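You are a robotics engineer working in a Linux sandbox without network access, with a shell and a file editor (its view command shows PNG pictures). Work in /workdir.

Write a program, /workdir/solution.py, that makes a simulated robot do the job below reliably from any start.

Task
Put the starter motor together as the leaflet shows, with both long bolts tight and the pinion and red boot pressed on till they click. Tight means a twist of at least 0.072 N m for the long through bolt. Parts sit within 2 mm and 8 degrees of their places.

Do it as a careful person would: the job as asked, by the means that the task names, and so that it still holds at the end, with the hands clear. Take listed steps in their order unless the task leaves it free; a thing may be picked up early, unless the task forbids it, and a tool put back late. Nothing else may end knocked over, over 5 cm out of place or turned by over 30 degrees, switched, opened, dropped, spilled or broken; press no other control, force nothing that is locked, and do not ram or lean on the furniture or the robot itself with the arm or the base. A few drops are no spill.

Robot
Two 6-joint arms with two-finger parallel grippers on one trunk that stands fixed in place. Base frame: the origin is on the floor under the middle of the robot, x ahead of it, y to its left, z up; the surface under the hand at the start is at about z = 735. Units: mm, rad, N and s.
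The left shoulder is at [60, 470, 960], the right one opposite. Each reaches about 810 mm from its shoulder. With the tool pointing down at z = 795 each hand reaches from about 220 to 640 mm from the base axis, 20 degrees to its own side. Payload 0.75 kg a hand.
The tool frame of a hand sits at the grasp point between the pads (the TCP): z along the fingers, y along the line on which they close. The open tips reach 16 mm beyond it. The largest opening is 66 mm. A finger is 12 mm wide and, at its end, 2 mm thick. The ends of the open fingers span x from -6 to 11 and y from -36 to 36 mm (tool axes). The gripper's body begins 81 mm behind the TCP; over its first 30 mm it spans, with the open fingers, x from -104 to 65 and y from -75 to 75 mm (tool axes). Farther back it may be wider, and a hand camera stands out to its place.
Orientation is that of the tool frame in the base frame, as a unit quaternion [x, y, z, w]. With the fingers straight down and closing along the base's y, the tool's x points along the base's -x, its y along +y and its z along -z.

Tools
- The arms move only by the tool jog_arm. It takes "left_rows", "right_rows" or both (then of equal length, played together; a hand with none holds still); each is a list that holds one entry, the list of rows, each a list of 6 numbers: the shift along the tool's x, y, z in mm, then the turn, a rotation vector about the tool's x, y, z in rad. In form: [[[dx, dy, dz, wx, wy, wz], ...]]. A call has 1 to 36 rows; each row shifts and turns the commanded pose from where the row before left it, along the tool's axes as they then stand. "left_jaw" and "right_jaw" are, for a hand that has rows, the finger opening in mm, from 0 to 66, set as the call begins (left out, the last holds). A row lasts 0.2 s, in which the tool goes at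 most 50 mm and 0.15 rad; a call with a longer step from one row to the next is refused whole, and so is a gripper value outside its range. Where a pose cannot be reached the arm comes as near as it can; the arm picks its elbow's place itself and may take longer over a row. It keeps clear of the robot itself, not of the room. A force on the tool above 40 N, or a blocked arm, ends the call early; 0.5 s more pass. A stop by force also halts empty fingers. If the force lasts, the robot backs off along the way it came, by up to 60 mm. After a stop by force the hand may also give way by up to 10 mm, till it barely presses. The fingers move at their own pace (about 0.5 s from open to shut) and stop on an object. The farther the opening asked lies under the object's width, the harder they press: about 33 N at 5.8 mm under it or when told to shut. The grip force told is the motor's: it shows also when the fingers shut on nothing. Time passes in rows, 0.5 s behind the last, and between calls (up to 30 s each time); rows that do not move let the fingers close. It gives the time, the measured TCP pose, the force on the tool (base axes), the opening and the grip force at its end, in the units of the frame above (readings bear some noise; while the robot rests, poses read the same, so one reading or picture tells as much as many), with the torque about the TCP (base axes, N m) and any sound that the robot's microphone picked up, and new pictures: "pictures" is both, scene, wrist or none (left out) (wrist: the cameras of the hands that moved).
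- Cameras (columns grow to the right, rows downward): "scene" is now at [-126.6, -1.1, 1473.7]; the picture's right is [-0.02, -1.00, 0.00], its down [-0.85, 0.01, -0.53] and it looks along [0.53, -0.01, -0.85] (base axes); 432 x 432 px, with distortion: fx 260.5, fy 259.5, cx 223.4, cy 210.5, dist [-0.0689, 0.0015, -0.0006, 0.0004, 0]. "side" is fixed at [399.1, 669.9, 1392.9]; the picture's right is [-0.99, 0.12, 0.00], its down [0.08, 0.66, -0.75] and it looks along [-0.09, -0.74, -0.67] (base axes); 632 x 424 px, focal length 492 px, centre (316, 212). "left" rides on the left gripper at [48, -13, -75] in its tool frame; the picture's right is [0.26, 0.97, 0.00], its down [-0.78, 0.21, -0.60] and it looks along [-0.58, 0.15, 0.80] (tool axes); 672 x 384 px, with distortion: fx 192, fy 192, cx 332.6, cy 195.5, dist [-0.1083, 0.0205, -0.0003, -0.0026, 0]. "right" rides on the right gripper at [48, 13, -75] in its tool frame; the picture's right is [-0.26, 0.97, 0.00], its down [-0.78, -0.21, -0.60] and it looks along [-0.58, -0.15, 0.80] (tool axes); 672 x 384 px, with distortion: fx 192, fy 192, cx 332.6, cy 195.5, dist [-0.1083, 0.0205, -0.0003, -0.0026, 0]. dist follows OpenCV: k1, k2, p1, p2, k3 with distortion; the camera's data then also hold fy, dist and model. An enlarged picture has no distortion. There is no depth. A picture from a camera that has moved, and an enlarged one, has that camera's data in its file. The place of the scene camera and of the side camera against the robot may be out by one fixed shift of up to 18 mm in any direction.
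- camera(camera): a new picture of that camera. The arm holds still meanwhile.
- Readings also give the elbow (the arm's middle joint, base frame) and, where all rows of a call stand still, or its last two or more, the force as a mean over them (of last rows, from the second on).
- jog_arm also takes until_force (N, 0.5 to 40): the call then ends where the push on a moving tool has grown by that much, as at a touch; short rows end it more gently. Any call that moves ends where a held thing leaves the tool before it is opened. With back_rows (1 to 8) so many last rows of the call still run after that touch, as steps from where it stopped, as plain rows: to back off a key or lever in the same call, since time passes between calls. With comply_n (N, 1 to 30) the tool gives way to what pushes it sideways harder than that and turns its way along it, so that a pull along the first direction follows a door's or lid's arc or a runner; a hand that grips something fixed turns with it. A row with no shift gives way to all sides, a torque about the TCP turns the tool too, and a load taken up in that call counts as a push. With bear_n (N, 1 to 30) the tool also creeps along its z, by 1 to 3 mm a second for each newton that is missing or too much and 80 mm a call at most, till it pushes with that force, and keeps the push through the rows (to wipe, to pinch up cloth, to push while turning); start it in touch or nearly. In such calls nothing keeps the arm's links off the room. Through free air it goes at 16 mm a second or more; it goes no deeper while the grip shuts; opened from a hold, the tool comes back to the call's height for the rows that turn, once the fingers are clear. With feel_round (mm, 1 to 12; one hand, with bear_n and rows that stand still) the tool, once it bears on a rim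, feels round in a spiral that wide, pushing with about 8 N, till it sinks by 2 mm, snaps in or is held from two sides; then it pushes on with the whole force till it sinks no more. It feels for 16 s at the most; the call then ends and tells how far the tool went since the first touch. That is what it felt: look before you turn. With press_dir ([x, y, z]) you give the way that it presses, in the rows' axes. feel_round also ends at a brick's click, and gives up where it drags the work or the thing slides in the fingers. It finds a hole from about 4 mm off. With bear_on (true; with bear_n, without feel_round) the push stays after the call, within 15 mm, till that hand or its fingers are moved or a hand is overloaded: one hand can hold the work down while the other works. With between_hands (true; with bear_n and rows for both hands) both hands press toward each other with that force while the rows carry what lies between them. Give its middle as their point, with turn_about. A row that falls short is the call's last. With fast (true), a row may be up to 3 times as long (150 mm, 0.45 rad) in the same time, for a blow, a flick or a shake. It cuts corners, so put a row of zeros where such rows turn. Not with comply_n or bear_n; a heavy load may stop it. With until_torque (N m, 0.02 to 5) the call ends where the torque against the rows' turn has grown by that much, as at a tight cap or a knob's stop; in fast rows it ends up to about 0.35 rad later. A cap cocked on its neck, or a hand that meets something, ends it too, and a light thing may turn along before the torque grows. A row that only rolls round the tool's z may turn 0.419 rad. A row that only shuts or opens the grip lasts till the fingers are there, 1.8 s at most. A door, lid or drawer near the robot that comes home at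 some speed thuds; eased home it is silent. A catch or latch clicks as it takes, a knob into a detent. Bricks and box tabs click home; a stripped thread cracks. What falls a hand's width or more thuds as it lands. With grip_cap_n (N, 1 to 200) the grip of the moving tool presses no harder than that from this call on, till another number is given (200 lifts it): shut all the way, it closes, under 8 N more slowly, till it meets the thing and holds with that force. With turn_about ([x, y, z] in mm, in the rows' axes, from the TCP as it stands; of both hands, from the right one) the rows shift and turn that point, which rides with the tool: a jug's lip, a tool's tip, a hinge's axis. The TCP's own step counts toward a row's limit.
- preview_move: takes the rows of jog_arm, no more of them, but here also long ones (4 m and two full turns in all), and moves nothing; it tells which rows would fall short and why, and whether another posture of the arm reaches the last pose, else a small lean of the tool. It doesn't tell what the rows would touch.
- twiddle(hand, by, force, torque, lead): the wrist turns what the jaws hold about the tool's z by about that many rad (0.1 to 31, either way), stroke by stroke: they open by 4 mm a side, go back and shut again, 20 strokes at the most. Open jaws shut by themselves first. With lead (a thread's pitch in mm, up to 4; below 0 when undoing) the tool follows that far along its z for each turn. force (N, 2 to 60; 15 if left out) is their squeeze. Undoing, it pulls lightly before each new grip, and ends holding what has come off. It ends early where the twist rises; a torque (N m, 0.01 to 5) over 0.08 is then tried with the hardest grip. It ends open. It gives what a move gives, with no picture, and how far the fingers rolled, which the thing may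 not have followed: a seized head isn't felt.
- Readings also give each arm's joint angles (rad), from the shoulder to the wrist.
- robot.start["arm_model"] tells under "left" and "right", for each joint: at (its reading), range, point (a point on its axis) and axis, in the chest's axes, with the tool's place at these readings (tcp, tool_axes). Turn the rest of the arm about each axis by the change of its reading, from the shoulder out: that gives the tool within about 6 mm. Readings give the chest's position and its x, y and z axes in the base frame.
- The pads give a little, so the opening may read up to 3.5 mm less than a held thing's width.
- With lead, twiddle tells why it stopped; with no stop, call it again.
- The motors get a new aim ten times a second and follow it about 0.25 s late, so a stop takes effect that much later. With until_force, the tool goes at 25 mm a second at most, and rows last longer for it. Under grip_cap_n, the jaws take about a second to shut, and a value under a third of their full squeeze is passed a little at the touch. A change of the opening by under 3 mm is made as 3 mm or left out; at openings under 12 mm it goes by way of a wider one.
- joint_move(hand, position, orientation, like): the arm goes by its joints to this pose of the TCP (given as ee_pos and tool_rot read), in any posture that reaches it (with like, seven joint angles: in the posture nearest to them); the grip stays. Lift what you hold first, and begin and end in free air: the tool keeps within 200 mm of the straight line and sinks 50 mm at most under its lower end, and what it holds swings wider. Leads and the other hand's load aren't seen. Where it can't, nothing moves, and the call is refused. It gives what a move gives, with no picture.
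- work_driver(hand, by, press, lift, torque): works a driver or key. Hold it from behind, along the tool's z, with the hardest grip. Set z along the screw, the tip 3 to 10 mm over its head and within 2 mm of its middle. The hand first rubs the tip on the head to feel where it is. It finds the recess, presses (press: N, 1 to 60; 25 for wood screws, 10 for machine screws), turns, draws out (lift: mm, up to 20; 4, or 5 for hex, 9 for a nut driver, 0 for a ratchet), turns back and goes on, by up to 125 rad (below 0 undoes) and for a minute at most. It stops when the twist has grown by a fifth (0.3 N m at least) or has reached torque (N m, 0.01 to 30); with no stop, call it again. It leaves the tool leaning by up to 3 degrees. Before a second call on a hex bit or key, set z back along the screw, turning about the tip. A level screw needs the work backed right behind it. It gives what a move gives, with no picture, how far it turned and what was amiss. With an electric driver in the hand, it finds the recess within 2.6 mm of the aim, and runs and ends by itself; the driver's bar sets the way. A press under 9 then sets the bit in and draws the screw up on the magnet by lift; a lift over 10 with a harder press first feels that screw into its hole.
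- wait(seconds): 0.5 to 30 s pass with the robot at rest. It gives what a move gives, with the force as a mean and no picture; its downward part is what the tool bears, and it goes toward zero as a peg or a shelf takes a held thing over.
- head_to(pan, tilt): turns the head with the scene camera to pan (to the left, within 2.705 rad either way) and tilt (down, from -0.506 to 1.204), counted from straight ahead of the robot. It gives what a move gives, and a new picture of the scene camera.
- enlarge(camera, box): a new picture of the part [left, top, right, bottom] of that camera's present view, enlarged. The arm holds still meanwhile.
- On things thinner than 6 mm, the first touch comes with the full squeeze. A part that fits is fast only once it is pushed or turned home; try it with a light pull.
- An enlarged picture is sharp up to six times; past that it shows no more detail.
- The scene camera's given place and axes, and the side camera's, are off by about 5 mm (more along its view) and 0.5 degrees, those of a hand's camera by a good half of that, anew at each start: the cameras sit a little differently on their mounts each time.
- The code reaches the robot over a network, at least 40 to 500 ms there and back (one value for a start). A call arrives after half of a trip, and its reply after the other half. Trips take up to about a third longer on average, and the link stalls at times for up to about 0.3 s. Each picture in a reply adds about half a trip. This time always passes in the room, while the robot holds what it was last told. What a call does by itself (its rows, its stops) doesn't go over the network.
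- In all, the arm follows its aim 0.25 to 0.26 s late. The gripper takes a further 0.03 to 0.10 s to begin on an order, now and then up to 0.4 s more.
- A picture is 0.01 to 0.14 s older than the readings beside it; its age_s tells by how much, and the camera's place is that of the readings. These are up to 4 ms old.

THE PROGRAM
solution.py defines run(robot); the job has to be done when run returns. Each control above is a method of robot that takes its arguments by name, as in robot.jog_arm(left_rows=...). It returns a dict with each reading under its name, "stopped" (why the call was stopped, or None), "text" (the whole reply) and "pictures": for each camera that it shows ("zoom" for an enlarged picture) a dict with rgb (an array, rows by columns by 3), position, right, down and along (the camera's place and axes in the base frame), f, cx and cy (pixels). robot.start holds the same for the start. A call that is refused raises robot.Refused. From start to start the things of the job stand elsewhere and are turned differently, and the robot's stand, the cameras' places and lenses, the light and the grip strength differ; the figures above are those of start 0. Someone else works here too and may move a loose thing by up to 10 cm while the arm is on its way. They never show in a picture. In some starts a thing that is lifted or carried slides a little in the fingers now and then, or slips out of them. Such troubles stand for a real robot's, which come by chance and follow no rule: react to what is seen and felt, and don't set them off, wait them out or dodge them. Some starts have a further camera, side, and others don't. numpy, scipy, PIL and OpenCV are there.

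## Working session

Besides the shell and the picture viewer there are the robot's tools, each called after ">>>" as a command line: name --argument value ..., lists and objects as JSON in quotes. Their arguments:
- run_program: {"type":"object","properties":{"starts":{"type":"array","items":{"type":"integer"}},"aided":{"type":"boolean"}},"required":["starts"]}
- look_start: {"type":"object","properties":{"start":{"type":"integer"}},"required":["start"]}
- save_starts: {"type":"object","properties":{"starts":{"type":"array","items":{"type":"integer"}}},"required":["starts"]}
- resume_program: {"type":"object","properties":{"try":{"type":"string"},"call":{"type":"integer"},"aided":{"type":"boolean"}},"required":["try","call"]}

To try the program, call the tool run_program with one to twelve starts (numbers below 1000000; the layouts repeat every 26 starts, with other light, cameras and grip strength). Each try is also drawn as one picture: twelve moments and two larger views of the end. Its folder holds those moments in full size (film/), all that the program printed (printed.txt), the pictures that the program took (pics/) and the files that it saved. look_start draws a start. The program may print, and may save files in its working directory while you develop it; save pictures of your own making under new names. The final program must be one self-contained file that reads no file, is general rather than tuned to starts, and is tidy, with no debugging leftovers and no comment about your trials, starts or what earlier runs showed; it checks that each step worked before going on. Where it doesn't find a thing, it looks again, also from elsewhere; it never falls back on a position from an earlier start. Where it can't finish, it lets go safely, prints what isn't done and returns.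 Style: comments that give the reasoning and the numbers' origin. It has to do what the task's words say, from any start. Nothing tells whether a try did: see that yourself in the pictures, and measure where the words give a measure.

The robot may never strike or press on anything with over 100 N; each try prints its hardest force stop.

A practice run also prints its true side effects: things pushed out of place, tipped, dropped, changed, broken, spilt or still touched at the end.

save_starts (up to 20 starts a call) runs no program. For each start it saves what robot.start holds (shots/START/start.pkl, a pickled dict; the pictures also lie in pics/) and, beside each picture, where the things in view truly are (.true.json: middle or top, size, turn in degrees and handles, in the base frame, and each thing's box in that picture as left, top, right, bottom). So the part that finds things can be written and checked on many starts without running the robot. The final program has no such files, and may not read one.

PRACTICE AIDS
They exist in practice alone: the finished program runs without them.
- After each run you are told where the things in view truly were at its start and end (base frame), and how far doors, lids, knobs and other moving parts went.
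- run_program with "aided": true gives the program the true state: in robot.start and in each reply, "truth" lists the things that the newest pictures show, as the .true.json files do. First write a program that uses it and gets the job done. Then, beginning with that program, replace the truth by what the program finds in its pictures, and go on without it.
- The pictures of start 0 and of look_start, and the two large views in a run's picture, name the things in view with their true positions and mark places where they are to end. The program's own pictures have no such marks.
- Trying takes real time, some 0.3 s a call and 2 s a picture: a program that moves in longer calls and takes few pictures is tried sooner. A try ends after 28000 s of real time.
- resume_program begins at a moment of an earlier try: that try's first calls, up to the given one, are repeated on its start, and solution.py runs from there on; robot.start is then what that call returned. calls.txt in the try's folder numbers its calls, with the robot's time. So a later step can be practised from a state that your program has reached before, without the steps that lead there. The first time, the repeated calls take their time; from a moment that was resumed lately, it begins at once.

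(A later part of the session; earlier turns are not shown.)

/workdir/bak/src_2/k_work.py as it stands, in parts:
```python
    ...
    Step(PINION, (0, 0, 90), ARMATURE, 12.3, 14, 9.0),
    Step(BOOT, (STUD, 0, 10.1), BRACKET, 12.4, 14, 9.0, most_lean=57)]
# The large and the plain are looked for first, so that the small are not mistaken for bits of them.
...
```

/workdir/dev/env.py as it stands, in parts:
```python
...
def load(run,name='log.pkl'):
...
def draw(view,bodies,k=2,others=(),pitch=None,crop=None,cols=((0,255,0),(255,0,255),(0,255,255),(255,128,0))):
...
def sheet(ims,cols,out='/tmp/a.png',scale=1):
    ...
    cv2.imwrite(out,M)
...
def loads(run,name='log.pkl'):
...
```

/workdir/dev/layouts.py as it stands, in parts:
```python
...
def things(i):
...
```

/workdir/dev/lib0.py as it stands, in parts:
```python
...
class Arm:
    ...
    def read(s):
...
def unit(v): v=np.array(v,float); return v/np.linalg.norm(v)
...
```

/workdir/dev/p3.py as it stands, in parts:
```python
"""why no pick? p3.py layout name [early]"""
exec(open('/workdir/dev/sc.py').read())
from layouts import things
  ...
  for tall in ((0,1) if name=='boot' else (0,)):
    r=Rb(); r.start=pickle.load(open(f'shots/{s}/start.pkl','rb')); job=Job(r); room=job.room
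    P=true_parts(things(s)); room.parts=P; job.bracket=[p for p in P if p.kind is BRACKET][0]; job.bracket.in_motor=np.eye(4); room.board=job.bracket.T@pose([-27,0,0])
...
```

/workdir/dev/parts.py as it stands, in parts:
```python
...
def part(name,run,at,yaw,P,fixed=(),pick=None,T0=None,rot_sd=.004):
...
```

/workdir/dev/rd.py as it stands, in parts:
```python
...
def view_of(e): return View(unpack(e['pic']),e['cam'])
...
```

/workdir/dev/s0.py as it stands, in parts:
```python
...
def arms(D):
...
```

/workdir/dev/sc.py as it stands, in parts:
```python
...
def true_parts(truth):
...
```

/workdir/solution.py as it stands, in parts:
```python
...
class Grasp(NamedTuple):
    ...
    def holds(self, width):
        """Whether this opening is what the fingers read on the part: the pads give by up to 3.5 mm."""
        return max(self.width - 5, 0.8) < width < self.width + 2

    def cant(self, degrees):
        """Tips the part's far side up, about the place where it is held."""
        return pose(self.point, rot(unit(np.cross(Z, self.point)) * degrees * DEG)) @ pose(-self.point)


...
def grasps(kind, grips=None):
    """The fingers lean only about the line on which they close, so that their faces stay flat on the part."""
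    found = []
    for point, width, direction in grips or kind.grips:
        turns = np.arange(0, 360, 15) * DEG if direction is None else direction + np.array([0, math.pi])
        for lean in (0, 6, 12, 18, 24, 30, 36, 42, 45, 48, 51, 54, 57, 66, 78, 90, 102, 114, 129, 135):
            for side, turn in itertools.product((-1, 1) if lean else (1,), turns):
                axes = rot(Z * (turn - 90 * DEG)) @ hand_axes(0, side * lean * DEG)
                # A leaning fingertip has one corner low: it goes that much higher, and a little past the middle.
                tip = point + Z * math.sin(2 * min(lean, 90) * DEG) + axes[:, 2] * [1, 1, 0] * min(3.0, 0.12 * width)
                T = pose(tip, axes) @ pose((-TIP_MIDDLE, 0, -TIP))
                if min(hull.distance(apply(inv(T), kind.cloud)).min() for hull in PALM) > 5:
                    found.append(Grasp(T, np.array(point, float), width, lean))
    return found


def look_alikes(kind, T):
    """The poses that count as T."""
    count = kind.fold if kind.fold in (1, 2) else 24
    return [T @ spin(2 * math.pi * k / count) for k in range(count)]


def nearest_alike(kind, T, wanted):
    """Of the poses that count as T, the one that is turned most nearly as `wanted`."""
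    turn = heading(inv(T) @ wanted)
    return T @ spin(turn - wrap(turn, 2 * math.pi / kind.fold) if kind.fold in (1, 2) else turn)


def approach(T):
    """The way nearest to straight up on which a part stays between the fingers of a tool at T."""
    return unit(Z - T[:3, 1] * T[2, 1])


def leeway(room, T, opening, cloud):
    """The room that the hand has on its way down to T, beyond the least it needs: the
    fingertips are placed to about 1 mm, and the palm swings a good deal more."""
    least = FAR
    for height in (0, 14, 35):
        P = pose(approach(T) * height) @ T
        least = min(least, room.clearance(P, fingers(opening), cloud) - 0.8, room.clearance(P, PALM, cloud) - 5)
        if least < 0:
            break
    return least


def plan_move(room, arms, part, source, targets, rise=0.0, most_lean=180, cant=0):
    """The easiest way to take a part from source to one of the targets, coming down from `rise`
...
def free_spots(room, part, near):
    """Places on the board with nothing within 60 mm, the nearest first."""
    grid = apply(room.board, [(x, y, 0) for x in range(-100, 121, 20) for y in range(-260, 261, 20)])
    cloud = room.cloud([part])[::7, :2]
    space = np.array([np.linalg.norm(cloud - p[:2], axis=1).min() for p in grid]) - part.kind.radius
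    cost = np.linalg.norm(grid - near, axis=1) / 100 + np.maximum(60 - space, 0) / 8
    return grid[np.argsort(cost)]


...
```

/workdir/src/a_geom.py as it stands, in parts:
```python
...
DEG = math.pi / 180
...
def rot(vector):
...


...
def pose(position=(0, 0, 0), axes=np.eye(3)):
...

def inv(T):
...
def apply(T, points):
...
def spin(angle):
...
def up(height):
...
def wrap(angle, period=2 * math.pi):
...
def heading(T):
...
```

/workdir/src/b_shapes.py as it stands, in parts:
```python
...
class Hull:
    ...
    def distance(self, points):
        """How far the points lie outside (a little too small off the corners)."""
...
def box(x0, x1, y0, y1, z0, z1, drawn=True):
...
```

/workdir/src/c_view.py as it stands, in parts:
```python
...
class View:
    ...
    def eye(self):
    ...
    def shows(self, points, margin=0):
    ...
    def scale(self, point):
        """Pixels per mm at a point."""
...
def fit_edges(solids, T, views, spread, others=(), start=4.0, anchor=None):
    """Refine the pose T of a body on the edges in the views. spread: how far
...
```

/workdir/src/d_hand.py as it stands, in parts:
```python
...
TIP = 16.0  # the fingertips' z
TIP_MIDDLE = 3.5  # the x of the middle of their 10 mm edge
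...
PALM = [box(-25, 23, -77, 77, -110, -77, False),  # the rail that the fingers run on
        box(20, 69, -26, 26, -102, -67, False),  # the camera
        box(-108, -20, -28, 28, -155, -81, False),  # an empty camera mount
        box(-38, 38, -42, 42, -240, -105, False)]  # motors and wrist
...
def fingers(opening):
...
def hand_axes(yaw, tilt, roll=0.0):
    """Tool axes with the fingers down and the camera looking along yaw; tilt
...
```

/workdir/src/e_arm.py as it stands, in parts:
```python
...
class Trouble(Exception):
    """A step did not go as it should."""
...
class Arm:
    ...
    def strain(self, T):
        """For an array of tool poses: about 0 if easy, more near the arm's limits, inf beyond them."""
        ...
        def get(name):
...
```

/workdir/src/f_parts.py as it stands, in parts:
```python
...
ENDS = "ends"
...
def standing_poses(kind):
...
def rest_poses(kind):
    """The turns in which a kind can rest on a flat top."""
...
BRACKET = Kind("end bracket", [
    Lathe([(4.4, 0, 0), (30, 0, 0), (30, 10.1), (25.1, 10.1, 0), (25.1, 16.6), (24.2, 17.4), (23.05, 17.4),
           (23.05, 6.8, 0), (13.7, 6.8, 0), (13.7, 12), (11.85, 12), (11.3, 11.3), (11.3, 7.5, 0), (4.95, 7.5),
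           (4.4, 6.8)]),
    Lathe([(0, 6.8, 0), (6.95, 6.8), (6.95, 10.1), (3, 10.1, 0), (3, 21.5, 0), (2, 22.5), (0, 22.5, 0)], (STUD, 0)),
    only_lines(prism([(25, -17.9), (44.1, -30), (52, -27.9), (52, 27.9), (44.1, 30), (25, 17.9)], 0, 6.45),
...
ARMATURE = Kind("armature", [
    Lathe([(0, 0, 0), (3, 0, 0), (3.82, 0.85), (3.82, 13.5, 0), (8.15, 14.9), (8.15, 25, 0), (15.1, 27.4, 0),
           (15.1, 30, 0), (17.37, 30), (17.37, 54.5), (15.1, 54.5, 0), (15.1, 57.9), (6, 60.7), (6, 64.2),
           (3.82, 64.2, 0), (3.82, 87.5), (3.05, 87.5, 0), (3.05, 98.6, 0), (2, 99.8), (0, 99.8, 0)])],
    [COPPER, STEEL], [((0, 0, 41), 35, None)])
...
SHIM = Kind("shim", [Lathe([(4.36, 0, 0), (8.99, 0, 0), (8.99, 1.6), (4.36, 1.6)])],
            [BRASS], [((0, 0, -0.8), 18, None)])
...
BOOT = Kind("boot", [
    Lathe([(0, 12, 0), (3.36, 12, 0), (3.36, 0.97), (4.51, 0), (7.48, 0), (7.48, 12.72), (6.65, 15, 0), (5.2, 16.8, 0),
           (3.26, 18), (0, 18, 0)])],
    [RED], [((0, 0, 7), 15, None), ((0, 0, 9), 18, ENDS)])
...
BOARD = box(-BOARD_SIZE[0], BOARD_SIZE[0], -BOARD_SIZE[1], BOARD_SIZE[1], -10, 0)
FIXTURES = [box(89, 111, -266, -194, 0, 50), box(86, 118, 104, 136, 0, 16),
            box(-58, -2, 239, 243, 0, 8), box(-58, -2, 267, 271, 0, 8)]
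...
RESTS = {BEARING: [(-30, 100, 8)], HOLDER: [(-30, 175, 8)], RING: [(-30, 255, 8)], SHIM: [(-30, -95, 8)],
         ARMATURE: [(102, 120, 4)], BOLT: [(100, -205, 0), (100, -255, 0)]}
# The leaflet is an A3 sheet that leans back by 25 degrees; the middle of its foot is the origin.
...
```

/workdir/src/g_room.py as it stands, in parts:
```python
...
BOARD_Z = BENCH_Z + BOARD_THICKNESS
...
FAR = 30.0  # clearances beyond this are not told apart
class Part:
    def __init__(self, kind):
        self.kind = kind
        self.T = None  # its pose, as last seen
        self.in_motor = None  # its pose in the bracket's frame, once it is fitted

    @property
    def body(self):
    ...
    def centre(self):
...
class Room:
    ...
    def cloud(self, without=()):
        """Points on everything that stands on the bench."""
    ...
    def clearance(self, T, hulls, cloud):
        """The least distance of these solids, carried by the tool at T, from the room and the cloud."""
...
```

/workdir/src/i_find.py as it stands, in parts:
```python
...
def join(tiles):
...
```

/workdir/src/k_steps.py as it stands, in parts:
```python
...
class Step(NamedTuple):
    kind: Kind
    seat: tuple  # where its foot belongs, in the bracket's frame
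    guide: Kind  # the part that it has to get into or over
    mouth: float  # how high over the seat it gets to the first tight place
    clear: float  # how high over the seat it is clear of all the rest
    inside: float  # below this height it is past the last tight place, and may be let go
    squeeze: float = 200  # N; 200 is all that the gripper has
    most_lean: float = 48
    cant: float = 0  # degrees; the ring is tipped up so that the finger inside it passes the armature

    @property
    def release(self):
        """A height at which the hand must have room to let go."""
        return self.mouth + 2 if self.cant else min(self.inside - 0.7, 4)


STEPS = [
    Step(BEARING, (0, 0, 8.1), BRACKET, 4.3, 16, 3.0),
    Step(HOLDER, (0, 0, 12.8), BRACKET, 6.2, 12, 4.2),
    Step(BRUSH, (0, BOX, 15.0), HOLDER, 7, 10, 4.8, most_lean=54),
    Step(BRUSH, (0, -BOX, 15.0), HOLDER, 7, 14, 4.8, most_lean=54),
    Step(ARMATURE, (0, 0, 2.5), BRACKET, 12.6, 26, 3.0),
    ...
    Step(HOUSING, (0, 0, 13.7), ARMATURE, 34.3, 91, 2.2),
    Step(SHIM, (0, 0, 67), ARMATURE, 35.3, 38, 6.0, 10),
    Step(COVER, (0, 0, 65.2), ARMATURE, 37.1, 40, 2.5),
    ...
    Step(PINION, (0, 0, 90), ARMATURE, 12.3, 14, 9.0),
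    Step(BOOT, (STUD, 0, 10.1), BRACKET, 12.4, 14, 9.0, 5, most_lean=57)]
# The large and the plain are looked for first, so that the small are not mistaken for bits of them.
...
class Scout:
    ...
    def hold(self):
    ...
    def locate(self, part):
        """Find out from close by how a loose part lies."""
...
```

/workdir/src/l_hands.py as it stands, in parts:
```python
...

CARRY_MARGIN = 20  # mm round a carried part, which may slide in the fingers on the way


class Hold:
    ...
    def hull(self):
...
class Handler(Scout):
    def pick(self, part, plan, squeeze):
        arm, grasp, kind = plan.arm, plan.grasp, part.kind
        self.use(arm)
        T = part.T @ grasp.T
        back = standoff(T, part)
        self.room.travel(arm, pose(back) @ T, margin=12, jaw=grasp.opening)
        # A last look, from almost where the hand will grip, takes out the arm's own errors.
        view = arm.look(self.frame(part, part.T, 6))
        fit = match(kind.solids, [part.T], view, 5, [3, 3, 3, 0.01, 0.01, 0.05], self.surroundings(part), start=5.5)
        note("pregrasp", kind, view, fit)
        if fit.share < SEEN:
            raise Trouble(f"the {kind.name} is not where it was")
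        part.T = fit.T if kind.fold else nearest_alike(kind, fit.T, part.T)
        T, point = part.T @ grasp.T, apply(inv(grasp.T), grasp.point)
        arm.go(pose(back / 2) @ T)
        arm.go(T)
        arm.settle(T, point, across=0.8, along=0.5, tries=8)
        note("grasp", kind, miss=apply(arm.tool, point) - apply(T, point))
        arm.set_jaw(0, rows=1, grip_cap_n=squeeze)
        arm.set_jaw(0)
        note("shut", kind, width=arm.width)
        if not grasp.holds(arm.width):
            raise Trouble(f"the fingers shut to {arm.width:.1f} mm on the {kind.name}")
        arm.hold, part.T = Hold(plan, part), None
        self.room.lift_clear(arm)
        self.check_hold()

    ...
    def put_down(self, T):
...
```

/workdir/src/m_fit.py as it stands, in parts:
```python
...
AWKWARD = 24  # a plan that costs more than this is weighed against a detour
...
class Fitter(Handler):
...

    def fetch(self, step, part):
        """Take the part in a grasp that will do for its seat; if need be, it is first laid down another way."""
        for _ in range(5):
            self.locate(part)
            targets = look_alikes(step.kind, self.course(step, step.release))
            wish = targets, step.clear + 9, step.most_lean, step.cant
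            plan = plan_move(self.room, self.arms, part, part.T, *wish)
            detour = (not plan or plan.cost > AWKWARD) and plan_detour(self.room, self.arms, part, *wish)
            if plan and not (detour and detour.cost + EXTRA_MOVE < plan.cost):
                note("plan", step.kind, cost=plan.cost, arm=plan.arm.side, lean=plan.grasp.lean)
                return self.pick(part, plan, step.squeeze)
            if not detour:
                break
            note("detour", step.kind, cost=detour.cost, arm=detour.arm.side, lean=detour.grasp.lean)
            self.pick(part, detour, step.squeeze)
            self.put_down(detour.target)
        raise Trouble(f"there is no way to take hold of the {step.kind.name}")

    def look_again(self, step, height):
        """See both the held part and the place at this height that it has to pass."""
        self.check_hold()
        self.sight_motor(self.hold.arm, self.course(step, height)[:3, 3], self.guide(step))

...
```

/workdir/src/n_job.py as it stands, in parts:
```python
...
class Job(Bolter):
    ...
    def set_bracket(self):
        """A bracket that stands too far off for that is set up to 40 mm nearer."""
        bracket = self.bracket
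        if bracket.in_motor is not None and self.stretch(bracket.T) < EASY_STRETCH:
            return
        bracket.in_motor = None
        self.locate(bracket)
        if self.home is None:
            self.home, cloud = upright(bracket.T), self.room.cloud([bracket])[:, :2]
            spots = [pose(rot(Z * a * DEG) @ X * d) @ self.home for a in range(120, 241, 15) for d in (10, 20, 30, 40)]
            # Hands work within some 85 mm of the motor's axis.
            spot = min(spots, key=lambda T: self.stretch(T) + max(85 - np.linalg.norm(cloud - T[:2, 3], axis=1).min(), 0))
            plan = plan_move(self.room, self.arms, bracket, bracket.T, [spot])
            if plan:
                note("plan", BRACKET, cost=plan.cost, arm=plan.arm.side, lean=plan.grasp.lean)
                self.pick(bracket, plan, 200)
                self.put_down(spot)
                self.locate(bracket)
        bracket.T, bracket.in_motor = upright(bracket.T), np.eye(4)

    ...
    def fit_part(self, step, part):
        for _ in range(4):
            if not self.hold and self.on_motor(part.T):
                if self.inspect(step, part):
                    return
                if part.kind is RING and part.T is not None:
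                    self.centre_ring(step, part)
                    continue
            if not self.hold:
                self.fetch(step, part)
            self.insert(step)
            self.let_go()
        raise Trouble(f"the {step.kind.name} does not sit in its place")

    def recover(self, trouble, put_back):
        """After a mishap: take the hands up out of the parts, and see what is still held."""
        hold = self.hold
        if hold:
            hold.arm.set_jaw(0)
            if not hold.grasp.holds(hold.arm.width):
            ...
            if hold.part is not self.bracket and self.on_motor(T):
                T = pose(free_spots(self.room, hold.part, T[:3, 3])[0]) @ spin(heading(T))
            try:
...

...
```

View /tmp/a.png

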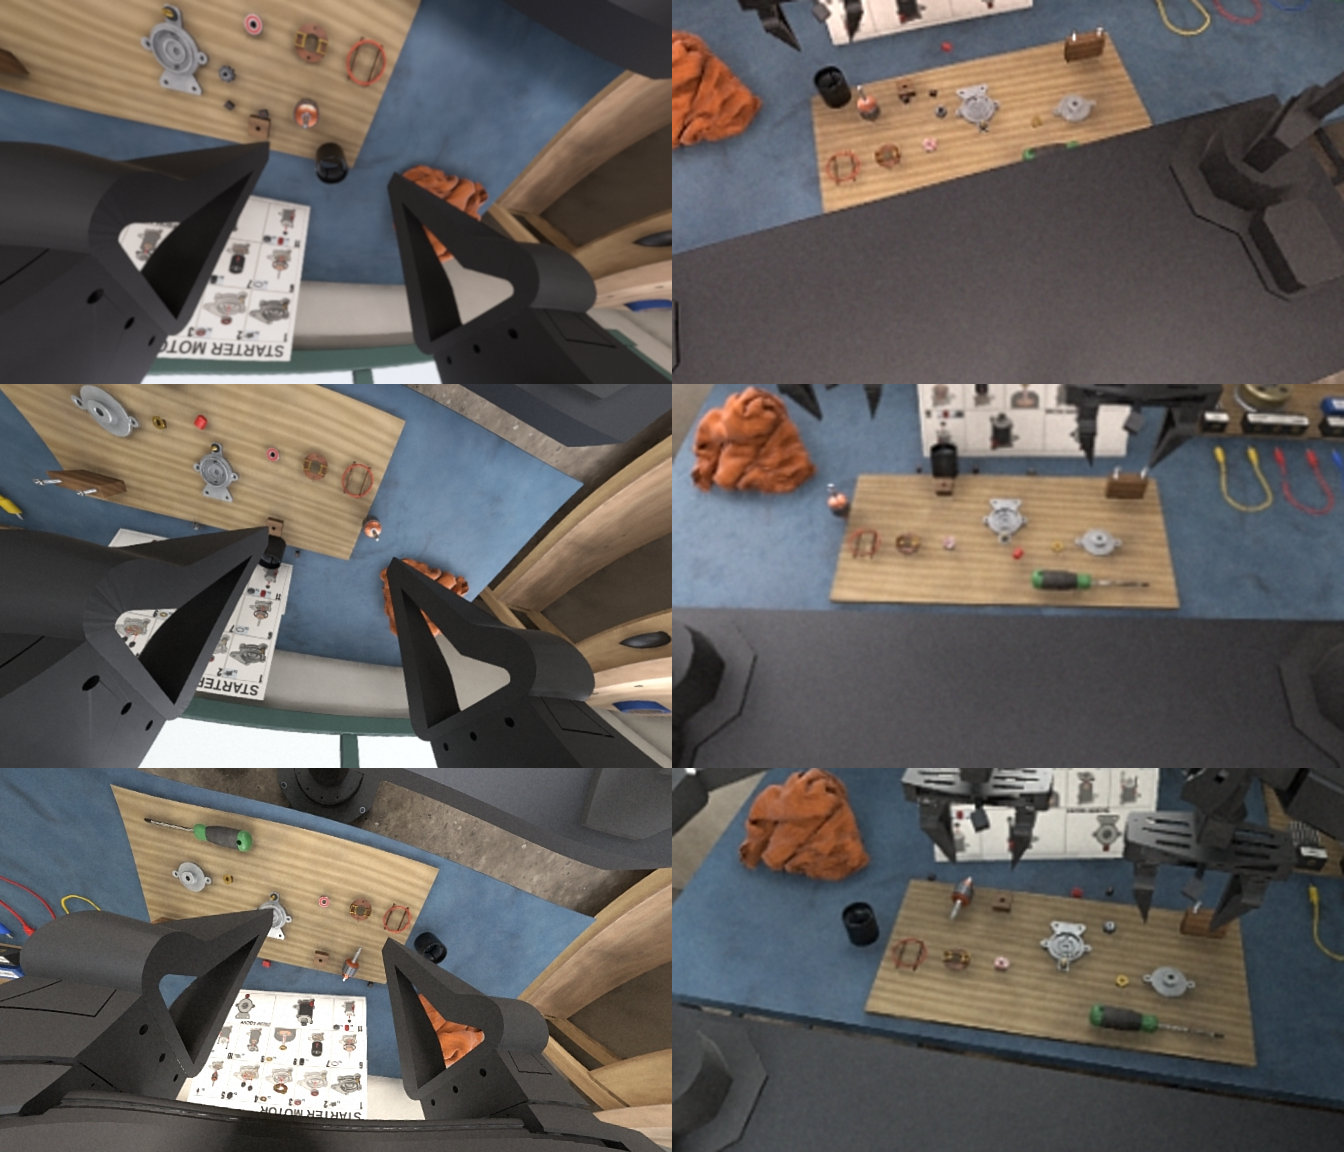

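```bash
cd /workdir; cat > src/j_plan.py <<'EOF'


# ---------------------------------------------------------------------------
# Choosing a grasp that suits both where a part lies and where it has to go
# ---------------------------------------------------------------------------

LEANS = 0, 6, 12, 18, 24, 30, 36, 42, 45, 48, 51, 54, 57, 66, 78, 90, 102, 114, 123, 129, 135, 141
RELEASE = 5.0  # by how much the fingers open to let go
EXTRA_MOVE = 12  # what it costs to put a part down and take it again


class Grasp(NamedTuple):
    T: np.ndarray  # the tool in the part's frame
    point: np.ndarray  # between the fingertips, in the part's frame
    width: float
    lean: float  # of the fingers from the part's axis, in degrees
    slack: float = 5.0  # the room that each open finger has

    @property
    def opening(self):
        return min(self.width + 2 * self.slack, 66)

    def holds(self, width):
        """Whether this opening is what the fingers read on the part: the pads give by up to 3.5 mm."""
        return max(self.width - 5, 0.8) < width < self.width + 2

    def cant(self, degrees):
        """Tips the part's far side up, about the place where it is held."""
        return pose(self.point, rot(unit(np.cross(Z, self.point)) * degrees * DEG)) @ pose(-self.point)

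    def makeshifts(self):
        """For a tight corner: less open, and a little shallower or to one side."""
        return [self._replace(T=self.T @ pose(shift), slack=2.5)
                for shift in ((0, 0, 0), (0, 0, -1.5), (-3, 0, -0.5), (3, 0, -0.5))]


class Plan(NamedTuple):
    cost: float
    arm: Arm
    grasp: Grasp
    target: np.ndarray  # the part's pose where it is put down


@functools.lru_cache(maxsize=None)
def grasps(kind, grips=None):
    """The fingers lean only about the line on which they close, so that their faces stay flat on the part."""
    found = []
    for point, width, direction in grips or kind.grips:
        turns = np.arange(0, 360, 15) * DEG if direction in (None, ENDS) else direction + np.array([0, math.pi])
        for lean in (90,) if direction is ENDS else LEANS:
            for side, turn in itertools.product((-1, 1) if lean else (1,), turns):
                axes = hand_axes(0, 0, side * 90 * DEG) if direction is ENDS else hand_axes(0, side * lean * DEG)
                axes = rot(Z * (turn - 90 * DEG)) @ axes
                # A leaning fingertip has one corner low: it goes that much higher, and a little past the middle.
                tip = point + Z * math.sin(2 * min(lean, 90) * DEG) + axes[:, 2] * [1, 1, 0] * min(3.0, 0.12 * width)
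                T = pose(tip, axes) @ pose((-TIP_MIDDLE, 0, -TIP))
                if min(hull.distance(apply(inv(T), kind.cloud)).min() for hull in PALM) > 5:
                    found.append(Grasp(T, np.array(point, float), width, lean))
    return found


def look_alikes(kind, T):
    """The poses that count as T."""
    count = kind.fold if kind.fold in (1, 2) else 24
    return [T @ spin(2 * math.pi * k / count) for k in range(count)]


def nearest_alike(kind, T, wanted):
    """Of the poses that count as T, the one that is turned most nearly as `wanted`."""
    turn = heading(inv(T) @ wanted)
    return T @ spin(turn - wrap(turn, 2 * math.pi / kind.fold) if kind.fold in (1, 2) else turn)


def approach(T):
    """The way nearest to straight up on which a part stays between the fingers of a tool at T."""
    return unit(Z - T[:3, 1] * T[2, 1])


def leeway(room, T, opening, cloud):
    """The room that the hand has on its way down to T, beyond the least it needs: the
    fingertips are placed to about 1 mm, and the palm swings a good deal more."""
    least = FAR
    for height in (0, 14, 35):
        P = pose(approach(T) * height) @ T
        least = min(least, room.clearance(P, fingers(opening), cloud) - 0.8, room.clearance(P, PALM, cloud) - 5)
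        if least < 0:
            break
    return least


class Planner:
    """Plans for one part, while all else stays where it is."""

    def __init__(self, room, arms, part):
        self.room, self.arms, self.part, self.kind = room, arms, part, part.kind
        self.cloud, self.known = room.cloud([part]), {}

    def leeway(self, T, opening):
        key = (T.round(1) + 0).tobytes(), opening
        if key not in self.known:
            self.known[key] = leeway(self.room, T, opening, self.cloud)
        return self.known[key]

    def move(self, source, targets, rise=0.0, most_lean=180, cant=0):
        """The easiest way to take the part from source to one of the targets, coming
        down from `rise` above it; None if no one grasp will do."""
        choices = [g for g in grasps(self.kind) if g.lean <= most_lean]
        picks = source @ np.array([g.T for g in choices])
        places = np.array(targets)[:, None] @ np.array([g.cant(cant) @ g.T for g in choices])
        # The more a hand leans, the less of the part its fingers cover.
        leaning = sum((np.arccos(np.clip(-T[..., 2, 2], -1, 1)) / (28 * DEG)) ** 2 for T in (picks, places))
        costs = np.array([arm.strain(picks) + arm.strain(up(30) @ picks) + 1.5 * arm.strain(places)
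                          + 0.5 * arm.strain(up(rise) @ places) + leaning for arm in self.arms])
        # A way of taking hold that has gone wrong is tried again only for want of another.
        for arm, axes in self.part.mishaps:
            costs[self.arms.index(arm)] += 5 * (np.einsum("gij,ij->g", picks[:, :3, :3], axes) > 2.8)
        best = None
        for index in np.argsort(costs, axis=None):
            a, t, g = np.unravel_index(index, costs.shape)
            cost, grasp = costs[a, t, g], choices[g]
            if not np.isfinite(cost) or (best and cost > best.cost):
                break
            if -6 < self.leeway(picks[g], grasp.opening) < 0:
                cost, grasp = cost + 6, max(grasp.makeshifts(), key=lambda m: min(self.leeway(source @ m.T, m.opening), 1))
            spare = [self.leeway(source @ grasp.T, grasp.opening)]
            if spare[0] >= 0:
                spare.append(self.leeway(targets[t] @ grasp.cant(cant) @ grasp.T, min(grasp.width + RELEASE, 66)))
                cost += sum(max(0, 3 - s) / 2 for s in spare)
                if spare[1] >= 0 and (best is None or cost < best.cost):
                    best = Plan(cost, self.arms[a], grasp, targets[t])
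        return best

    def free_spots(self, near):
        """Places on the board with nothing within 60 mm, the nearest first."""
        grid = apply(self.room.board, [(x, y, 0) for x in range(-100, 121, 20) for y in range(-260, 261, 20)])
        space = np.array([np.linalg.norm(self.cloud[::7, :2] - p[:2], axis=1).min() for p in grid]) - self.kind.radius
        return grid[np.argsort(np.linalg.norm(grid - near, axis=1) / 100 + np.maximum(60 - space, 0) / 8)]

    def set_down(self, source, spot, turns):
        kind = self.kind
        return self.move(source, [pose(spot - Z * apply(R, kind.outline - kind.middle)[:, 2].min()) @ R @ pose(-kind.middle)
                                  for R in turns])

    def detour(self, near, *wish):
        """A first move to a free spot near a place, from which the part can be taken to its
        seat, or failing that be stood up. wish: the arguments of `move` from the targets on."""
        kind, best, spots = self.kind, None, []
        lying = [[R @ spin(k * 90 * DEG) for k in range(4)] for R in rest_poses(kind)[::3] if abs(R[2, 2]) < 0.5]
        # A long thing is not stood on its end.
        standing = [look_alikes(kind, R) for R in standing_poses(kind)[::2] if kind.height < 2.5 * kind.radius]
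        for spot in self.free_spots(near):
            if any(np.linalg.norm(spot - other) < 70 for other in spots):
                continue
            spots.append(spot)
            for turns in standing + lying:
                first = self.set_down(self.part.T, spot, turns)
                if not first or (best and first.cost > best.cost):
                    continue
                second, further = self.move(first.target, *wish), 0
                if not second and standing and first.target[2, 2] < 0.5:
                    second, further = self.set_down(first.target, spot, standing[0]), 2 * EXTRA_MOVE
                if second and (not best or first.cost + second.cost + further < best.cost):
                    best = first._replace(cost=first.cost + second.cost + further)
            if (best and len(spots) > 1) or len(spots) == 6:
                break
        return best
EOF
python3 - <<'EOF'
def sub(f,a,b,n=1):
    s=open(f).read(); assert s.count(a)>=1,(f,a); open(f,'w').write(s.replace(a,b) if n==0 else s.replace(a,b,n))
sub('/workdir/src/g_room.py','''        self.in_motor = None  # its pose in the bracket's frame, once it is fitted
''','''        self.in_motor = None  # its pose in the bracket's frame, once it is fitted
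        self.mishaps = []  # (arm, tool axes) of the grasps that did not hold
''')
sub('/workdir/src/m_fit.py',open('/workdir/src/m_fit.py').read().split('    def fetch(')[1].split('    def look_again')[0].join(['    def fetch(','']),'''    def wish(self, kind):
        """What a grasp has to allow at the seat of the next part of this kind: the arguments of `Planner.move`."""
        step = [s for s in STEPS if s.kind is kind][sum(p.kind is kind for p in self.fitted)]
        seat = up(step.release) @ self.bracket.T @ pose(step.seat)
        return look_alikes(kind, seat), step.clear + 9, step.most_lean, step.cant

    def shift(self, part, detour):
        note("detour", part.kind, cost=detour.cost, arm=detour.arm.side, lean=detour.grasp.lean)
        self.pick(part, detour)
        self.put_down(detour.target)

    def move_aside(self, part, near):
        """Lay a part down near a place, ready for its own turn. Returns whether there was a way."""
        self.locate(part)
        detour = Planner(self.room, self.arms, part).detour(near, *self.wish(part.kind))
        if detour:
            self.shift(part, detour)
        return bool(detour)

    def fetch(self, part):
        """Take the part in a grasp that will do for its seat. If need be, it is first
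        laid down another way, or a taller neighbour is moved out of the hand's way."""
        for _ in range(5):
            self.locate(part)
            planner, wish = Planner(self.room, self.arms, part), self.wish(part.kind)
            plan = planner.move(part.T, *wish)
            detour = (not plan or plan.cost > AWKWARD) and planner.detour((part.centre + self.bracket.centre) / 2, *wish)
            if plan and not (detour and detour.cost + EXTRA_MOVE < plan.cost):
                note("plan", part.kind, cost=plan.cost, arm=plan.arm.side, lean=plan.grasp.lean)
                return self.pick(part, plan)
            if detour:
                self.shift(part, detour)
                continue
            ways = [(p, (p.centre - part.centre) * [1, 1, 0]) for p in self.room.parts
                    if p.in_motor is None and p.T is not None and p is not part]
            ways.sort(key=lambda way: np.linalg.norm(way[1]) - way[0].kind.height)
            if not any(self.move_aside(p, p.centre + 150 * unit(way)) for p, way in ways[:2]
                       if np.linalg.norm(way) < 40 + p.kind.height + p.kind.radius):
                break
        raise Trouble(f"there is no way to take hold of the {part.kind.name}")

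''')
sub('/workdir/src/n_job.py','self.fetch(step, part)','self.fetch(part)')
sub('/workdir/src/n_job.py','plan = plan_move(self.room, self.arms, bracket, bracket.T, [spot])','plan = Planner(self.room, self.arms, bracket).move(bracket.T, [spot])')
sub('/workdir/src/n_job.py','self.pick(bracket, plan, 200)','self.pick(bracket, plan)')
sub('/workdir/src/n_job.py','free_spots(self.room, hold.part, T[:3, 3])[0]','Planner(self.room, self.arms, hold.part).free_spots(T[:3, 3])[0]')
sub('/workdir/src/k_steps.py','''    squeeze: float = 200  # N; 200 is all that the gripper has
''','')
sub('/workdir/src/k_steps.py','Step(SHIM, (0, 0, 67), ARMATURE, 35.3, 38, 6.0, 10)','Step(SHIM, (0, 0, 67), ARMATURE, 35.3, 38, 6.0)')
sub('/workdir/src/k_steps.py','12.4, 14, 9.0, 5, most_lean=57)','12.4, 14, 9.0, most_lean=57)')
sub('/workdir/src/l_hands.py','def pick(self, part, plan, squeeze):','def pick(self, part, plan):')
sub('/workdir/src/l_hands.py','grip_cap_n=squeeze)','grip_cap_n=SQUEEZE.get(kind, 200))')
sub('/workdir/src/l_hands.py','''CARRY_MARGIN = 20  # mm round a carried part, which may slide in the fingers on the way
''','''CARRY_MARGIN = 20  # mm round a carried part, which may slide in the fingers on the way
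SQUEEZE = {SHIM: 10, BOOT: 5}  # N, for the thin and the soft; all else gets what the gripper has
''')
EOF
cat > dev/pl.py <<'EOF'
exec(open('/workdir/dev/sc.py').read())
from layouts import things
class Rb: pass
def note(*a,**k): pass
for s in map(int,sys.argv[1:]):
    r=Rb(); r.start=pickle.load(open(f'shots/{s}/start.pkl','rb')); job=Job(r); room=job.room
    P=true_parts(things(s)); room.parts=P; job.bracket=[p for p in P if p.kind is BRACKET][0]; job.bracket.in_motor=np.eye(4); room.board=job.bracket.T@pose([-27,0,0])
    room.clutter=apply(room.board,box(-122,-88,-165,-48,0,33).cloud(5))
    out=[]; t0=time.time(); last=[None]
    def pick(part,plan): last[0]=part; out.append(part.kind.name.split()[-1][:3]+':%s%d/%.0f%s'%(plan.arm.side[0],plan.grasp.lean,plan.cost,'m'*(plan.grasp.slack<5)))
    def put(T): last[0].T=T; out[-1]='*'+out[-1]
    job.pick=pick; job.put_down=put; job.locate=lambda p:None
    job.set_bracket()
    if hasattr(job,'gather'): job.gather()
    for st in STEPS:
        c=[p for p in P if p.kind is st.kind and p.in_motor is None]
        if not c: continue
        p=max(c,key=lambda p:p.centre[1])
        try:
            job.fetch(p)
            if float(out[-1].split('/')[1].strip('m'))<12 and not out[-1].endswith('m') and not (len(out)>1 and out[-2].startswith('*'+out[-1][:3])): out.pop()
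        except Trouble as e: out.append(st.kind.name+':NONE')
        p.in_motor=pose(st.seat); p.T=job.bracket.T@p.in_motor
    print(s,*out,'%.0fs'%(time.time()-t0),flush=True)
EOF
(python3 dev/pl.py 7 8 18 & python3 dev/pl.py 9 24; wait)
```

```text
7 *boo:r42/24m boo:r12/2 31s
9 *bra:l12/1 *hou:l30/4 hou:l6/0 pin:l0/13 *boo:l90/17 boo:l51/14 31s
8 *bra:l18/1 *bru:l102/14 bru:l51/13 bru:r42/14 arm:l48/12 *boo:l129/59 boo:r42/34m 14s
18 bol:r36/12 *boo:r48/57m boo:r42/25 18s
24 *arm:r48/20 *bru:r6/0 brush:NONE *boo:r102/40 *boo:r48/14 boo:r18/2 82s
```

```bash
cd /workdir; python3 - <<'EOF'
import sys; sys.path.append('dev')
from layouts import things
import numpy as np
for s in (24,13,9,8):
    T=things(s); b=[t for t in T if 'board' in t['name']]; br=[t for t in T if 'bracket' in t['name']][0]
    print(s,[(t['name'],t['centre'],t['size'],t.get('yaw')) for t in b],br['centre'],br['yaw'],[ (t['name'],t['centre']) for t in T if t['name'].endswith(('bolt','armature'))])
EOF
python3 - <<'EOF'
import cv2
ims=[cv2.resize(cv2.imread(f'/workdir/shots/24/pics/000_{c}.png')[b[1]:b[3],b[0]:b[2]],(480,480),interpolation=cv2.INTER_CUBIC) for c,b in (('left',(220,85,290,155)),('scene',(160,145,200,185)))]
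import json
for c in ('side','right'):
    J=json.load(open(f'/workdir/shots/24/pics/000_{c}.true.json'))['things']; t=[t for t in J if 'brush' in t['name'] and t['centre'][1]>-20]
    if t:
        b=t[0]['box'] if 'box' in t[0] else [v for k,v in t[0].items() if 'box' in k][0]; x,y=(b[0]+b[2])//2,(b[1]+b[3])//2
        ims.append(cv2.resize(cv2.getRectSubPix(cv2.imread(f'/workdir/shots/24/pics/000_{c}.png'),(56,56),(x,y)),(480,480),interpolation=cv2.INTER_CUBIC))
import numpy as np
cv2.imwrite('/tmp/a.png',np.hstack(ims[:3]))
EOF
```

```text
24 [('starter parts board', [320.0, -129.0, 765.0], [600.0, 290.0, 60.0], -91.0)] [347.0, -129.0, 756.0] -91.0 [('starter armature', [379.0, 59.0, 795.0]), ('long through bolt', [415.0, -336.0, 782.0]), ('long through bolt', [413.0, -386.0, 782.0])]
13 [('starter parts board', [440.0, -125.0, 765.0], [600.0, 290.0, 60.0], -89.0)] [467.0, -124.0, 756.0] -89.0 [('starter armature', [542.0, -3.0, 799.0]), ('long through bolt', [543.0, -328.0, 782.0]), ('long through bolt', [544.0, -378.0, 782.0])]
9 [('starter parts board', [385.0, 20.0, 765.0], [600.0, 290.0, 60.0], -90.0)] [412.0, 20.0, 756.0] -90.0 [('starter armature', [422.0, 328.0, 785.0]), ('long through bolt', [485.0, -185.0, 782.0]), ('long through bolt', [485.0, -235.0, 782.0])]
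8 [('starter parts board', [416.0, 16.0, 765.0], [600.0, 290.0, 60.0], -89.0)] [443.0, 16.0, 756.0] -89.0 [('starter armature', [510.0, 210.0, 762.0]), ('long through bolt', [520.0, -188.0, 782.0]), ('long through bolt', [521.0, -238.0, 782.0])]
```

View /tmp/a.png

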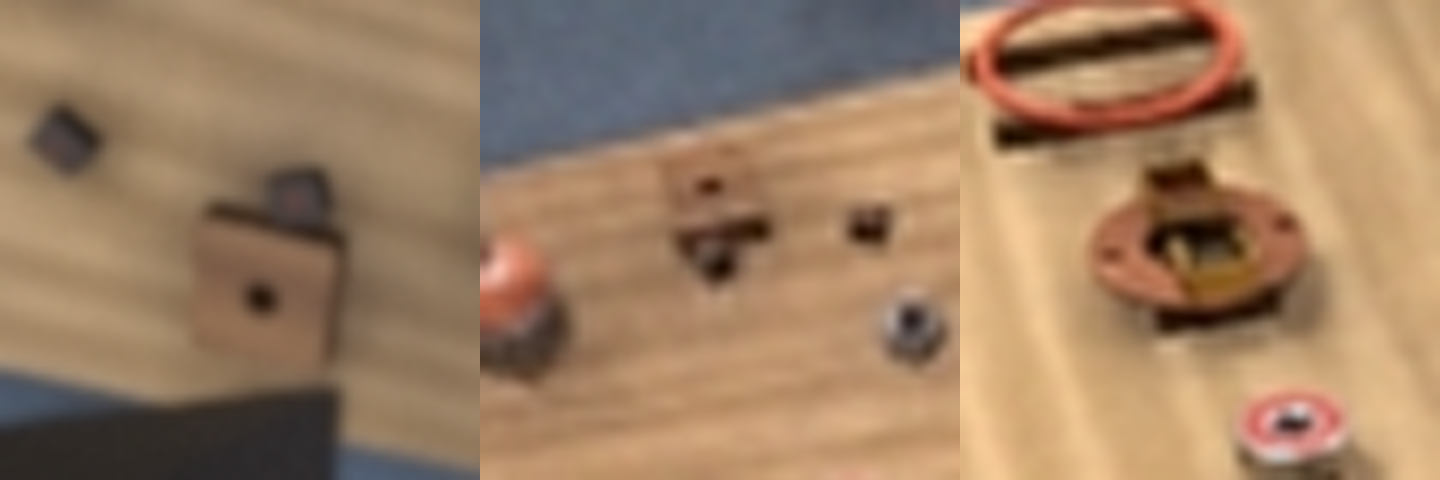

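```bash
cd /workdir; cat > dev/a3.py <<'EOF'
exec(open('/workdir/dev/rd.py').read().split("if __name__")[0])
ims=[]
for s,d in loads(47).items():
  for e in d['log']:
    if e['tag']=='note' and 'pic' in e and 'board' in e:
        v=view_of(e); B=e['board']; P=apply(B,FIXTURES[1].corners)
        if v.shows(P,10).all() and v.scale(P.mean(0))>2.2 and len(ims)<6 and e['what'] in('locate','pregrasp'):
            best=max(((fit_edges([box(-h,h,-h,h,0,H)],B@pose((103,120,0)),[v],[3,3,.7,.005,.005,.01],[],8),h,H) for h in (12,13,14,15,16) for H in (12,14,16,18)),key=lambda f:f[0].share)
            print(s,e['n'],best[1:],'%.2f'%best[0].share,apply(inv(B),best[0].T[:3,3]))
            h,H=best[1:]; ims.append(draw(v,[([box(-h,h,-h,h,0,H)],best[0].T)],1))
sheet(ims,3,scale=.7)
EOF
rm -f /tmp/a.png; python3 dev/a3.py
```

```text
16 246 (16, 16) 0.65 [105.1  120.44  -2.09]
27 276 (16, 14) 0.59 [106.99 119.     0.28]
32 250 (16, 16) 0.40 [105.11 120.42  -1.51]
```

View /tmp/a.png

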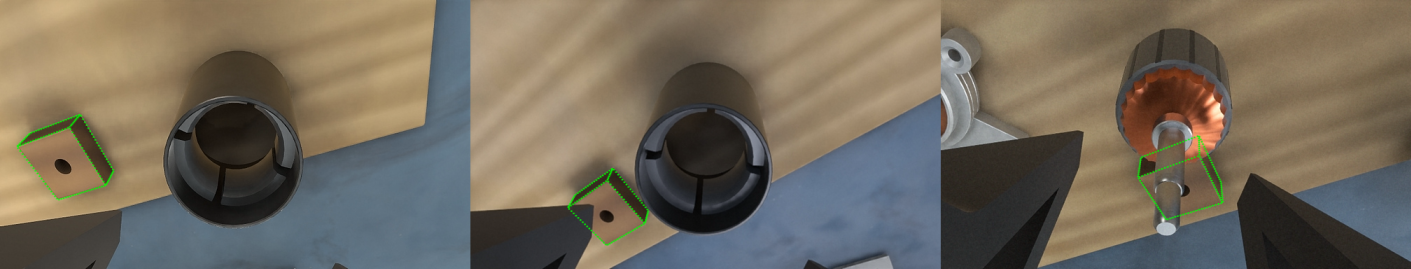

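```bash
cd /workdir; sed -i 's/box(86, 118, 104, 136, 0, 16)/box(90, 120, 105, 135, 0, 16)/; s/ARMATURE: \[(102, 120, 4)\]/ARMATURE: [(105, 120, 4)]/' src/f_parts.py
cat > dev/p4.py <<'EOF'
exec(open('/workdir/dev/sc.py').read())
from layouts import things
class Rb: pass
def note(*a,**k): pass
s=int(sys.argv[1])
r=Rb(); r.start=pickle.load(open(f'shots/{s}/start.pkl','rb')); job=Job(r); room=job.room
P=true_parts(things(s)); room.parts=P; job.bracket=[p for p in P if p.kind is BRACKET][0]; job.bracket.in_motor=np.eye(4); room.board=job.bracket.T@pose([-27,0,0])
room.clutter=apply(room.board,box(-122,-88,-165,-48,0,33).cloud(5))
last=[None]
def pick(part,plan): last[0]=part
def put(T): last[0].T=T
job.pick=pick; job.put_down=put; job.locate=lambda p:None
job.set_bracket(); print('motor',job.bracket.T[:2,3])
for st in STEPS[:-1]:
    c=[p for p in P if p.kind is st.kind and p.in_motor is None]
    if c: p=c[0]; p.in_motor=pose(st.seat); p.T=job.bracket.T@p.in_motor
b=[p for p in P if p.kind is BOOT][0]; pl=Planner(room,job.arms,b); kind=BOOT
f=lambda p:'NONE' if not p else '%s%d w%d/%.0f%s'%(p.arm.side[0],p.grasp.lean,p.grasp.width,p.cost,'m'*(p.grasp.slack<5))
lying = [[R @ spin(k * 90 * DEG) for k in range(4)] for R in rest_poses(kind)[::3] if abs(R[2, 2]) < 0.5]
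standing = [look_alikes(kind, R) for R in standing_poses(kind)[::2] if kind.height < 2.5 * kind.radius]
spots=[]
for spot in pl.free_spots((b.centre+job.bracket.centre)/2):
    if any(np.linalg.norm(spot - other) < 70 for other in spots): continue
    spots.append(spot); out=[]
    for turns in standing+lying:
        a=pl.set_down(b.T,spot,turns); out.append(f(a)+('>'+f(pl.move(a.target,*job.wish(BOOT))) if a else ''))
    print(spot[:2].round(),' | '.join(out))
    if len(spots)==4: break
EOF
(python3 dev/p4.py 18 > /tmp/o1 & python3 dev/p4.py 8 > /tmp/o2; wait); cat /tmp/o1 /tmp/o2
```

```text
motor [412.  70.]
[505. -10.] NONE | NONE | NONE | NONE | NONE | NONE | r48 w15/32m>r42 w15/25 | NONE
[445. -50.] NONE | NONE | NONE | NONE | NONE | l90 w18/19>NONE | NONE | l135 w15/30m>NONE
[365. -30.] NONE | NONE | NONE | NONE | NONE | l90 w18/17>NONE | l114 w15/22m>r42 w15/15 | l114 w15/26m>r57 w15/24m
[405. 190.] NONE | l141 w15/37>l51 w15/13 | NONE | l90 w18/19>l57 w15/27m | l90 w18/18>l54 w15/18 | l123 w15/21m>l57 w15/23m | l90 w18/18>NONE | l114 w15/22m>l57 w15/20
motor [404.36   5.65]
[536.  18.] NONE | NONE | r129 w15/45m>l51 w15/27m | NONE | NONE | NONE | l129 w15/24>r42 w15/34m | l123 w15/25m>NONE
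[517. -63.] NONE | NONE | NONE | NONE | NONE | NONE | NONE | NONE
[ 458. -104.] NONE | NONE | NONE | NONE | NONE | NONE | NONE | r123 w15/35m>NONE
[434. 116.] NONE | l123 w15/26m>l57 w15/23m | NONE | NONE | NONE | l129 w15/25>NONE | l123 w15/22m>NONE | NONE
```

```bash
cd /workdir; python3 - <<'EOF'
def sub(f,a,b,n=1):
    s=open(f).read(); assert s.count(a)>=1,(f,a); open(f,'w').write(s.replace(a,b) if n==0 else s.replace(a,b,n))
f='/workdir/src/j_plan.py'
s=open(f).read(); a=s.index('    def free_spots'); b=s.index('    def set_down')
open(f,'w').write(s[:a]+'''    def free_spots(self, near):
        """Places on the board, the best first: with room for a leaning hand, in easy reach, and near this place."""
        grid = apply(self.room.board, [(x, y, 0) for x in range(-100, 121, 20) for y in range(-260, 261, 20)])
        cloud = self.cloud[::7]
        space = np.array([(np.linalg.norm((cloud - p)[:, :2], axis=1) - 0.6 * (cloud[:, 2] - BOARD_Z)).min() for p in grid])
        reach = np.min([np.linalg.norm((grid - arm.shoulder)[:, :2], axis=1) for arm in self.arms], axis=0)
        cost = np.maximum(50 + self.kind.radius - space, 0) / 8 + np.maximum(reach - 480, 0) / 30
        return grid[np.argsort(cost + np.linalg.norm(grid - near, axis=1) / 100)]

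'''+s[b:])
sub(f,'if (best and len(spots) > 1) or len(spots) == 6:','if (best and best.cost < 12 * len(spots)) or len(spots) == 6:')
EOF
(python3 dev/pl.py 0 1 2 3 4 5 6 7 8 9 10 11 12 > /tmp/o1 & python3 dev/pl.py 24 18 13 14 15 16 17 19 20 21 22 23 25 > /tmp/o2; wait); cat /tmp/o1 /tmp/o2
```

```text
0 *bra:r12/0 *boo:l90/37 *boo:l48/15 boo:l18/2 81s
1 boo:r42/22m 5s
2 *bra:l12/1 *boo:r90/39 *boo:r48/17 boo:r18/2 68s
3 *boo:r90/24 boo:r48/20m 37s
4 *bra:r12/0 boo:r48/26m 40s
5 *bru:l18/2 bru:r0/0 hou:l45/15 boo:r45/20m 4s
6 *bra:l18/2 *boo:l90/14 boo:l51/11 19s
7 *boo:r51/28m boo:l18/3 39s
8 *bra:l18/1 *bru:l102/16 bru:l51/13 bru:r42/14 arm:l48/12 *boo:l123/34m boo:l54/12 17s
9 *bra:l12/1 *hou:l30/6 hou:l6/0 pin:l0/13 *boo:r102/16 boo:r51/13 24s
10 *boo:r42/12 boo:r12/2 31s
11 *boo:l102/46m *boo:l51/14 boo:l18/2 79s
12 *bra:l12/1 *boo:r102/46 *boo:r51/15 boo:r18/2 67s
24 bru:r24/11m *boo:r102/38 *boo:r57/14 boo:r18/2 79s
18 bol:r36/12 *boo:l123/33m boo:l45/13 22s
13 *bru:l18/18 bru:r24/3 rin:l30/17 hou:r42/14 *boo:r90/14 boo:r51/12 21s
14 *bra:r12/0 boo:r42/20 5s
15 *boo:l90/40 *boo:l51/14 boo:l18/2 76s
16 bru:l24/16 *boo:r90/39 *boo:r51/16 boo:r18/3 65s
17 *bra:r12/0 pin:r12/15m *boo:r90/27 boo:r45/26 59s
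19 *boo:l42/17 boo:r18/2 26s
20 *arm:l102/26 arm:r48/9 *boo:r90/25 boo:r42/20m 37s
21 arm:l42/15 hou:l42/13 boo:r57/20 3s
22 *boo:r90/39 *boo:r42/18 boo:r18/2 79s
23 *boo:r90/30 boo:r42/20m 39s
25 *bra:l12/1 *boo:r45/24m boo:r18/2 33s
```

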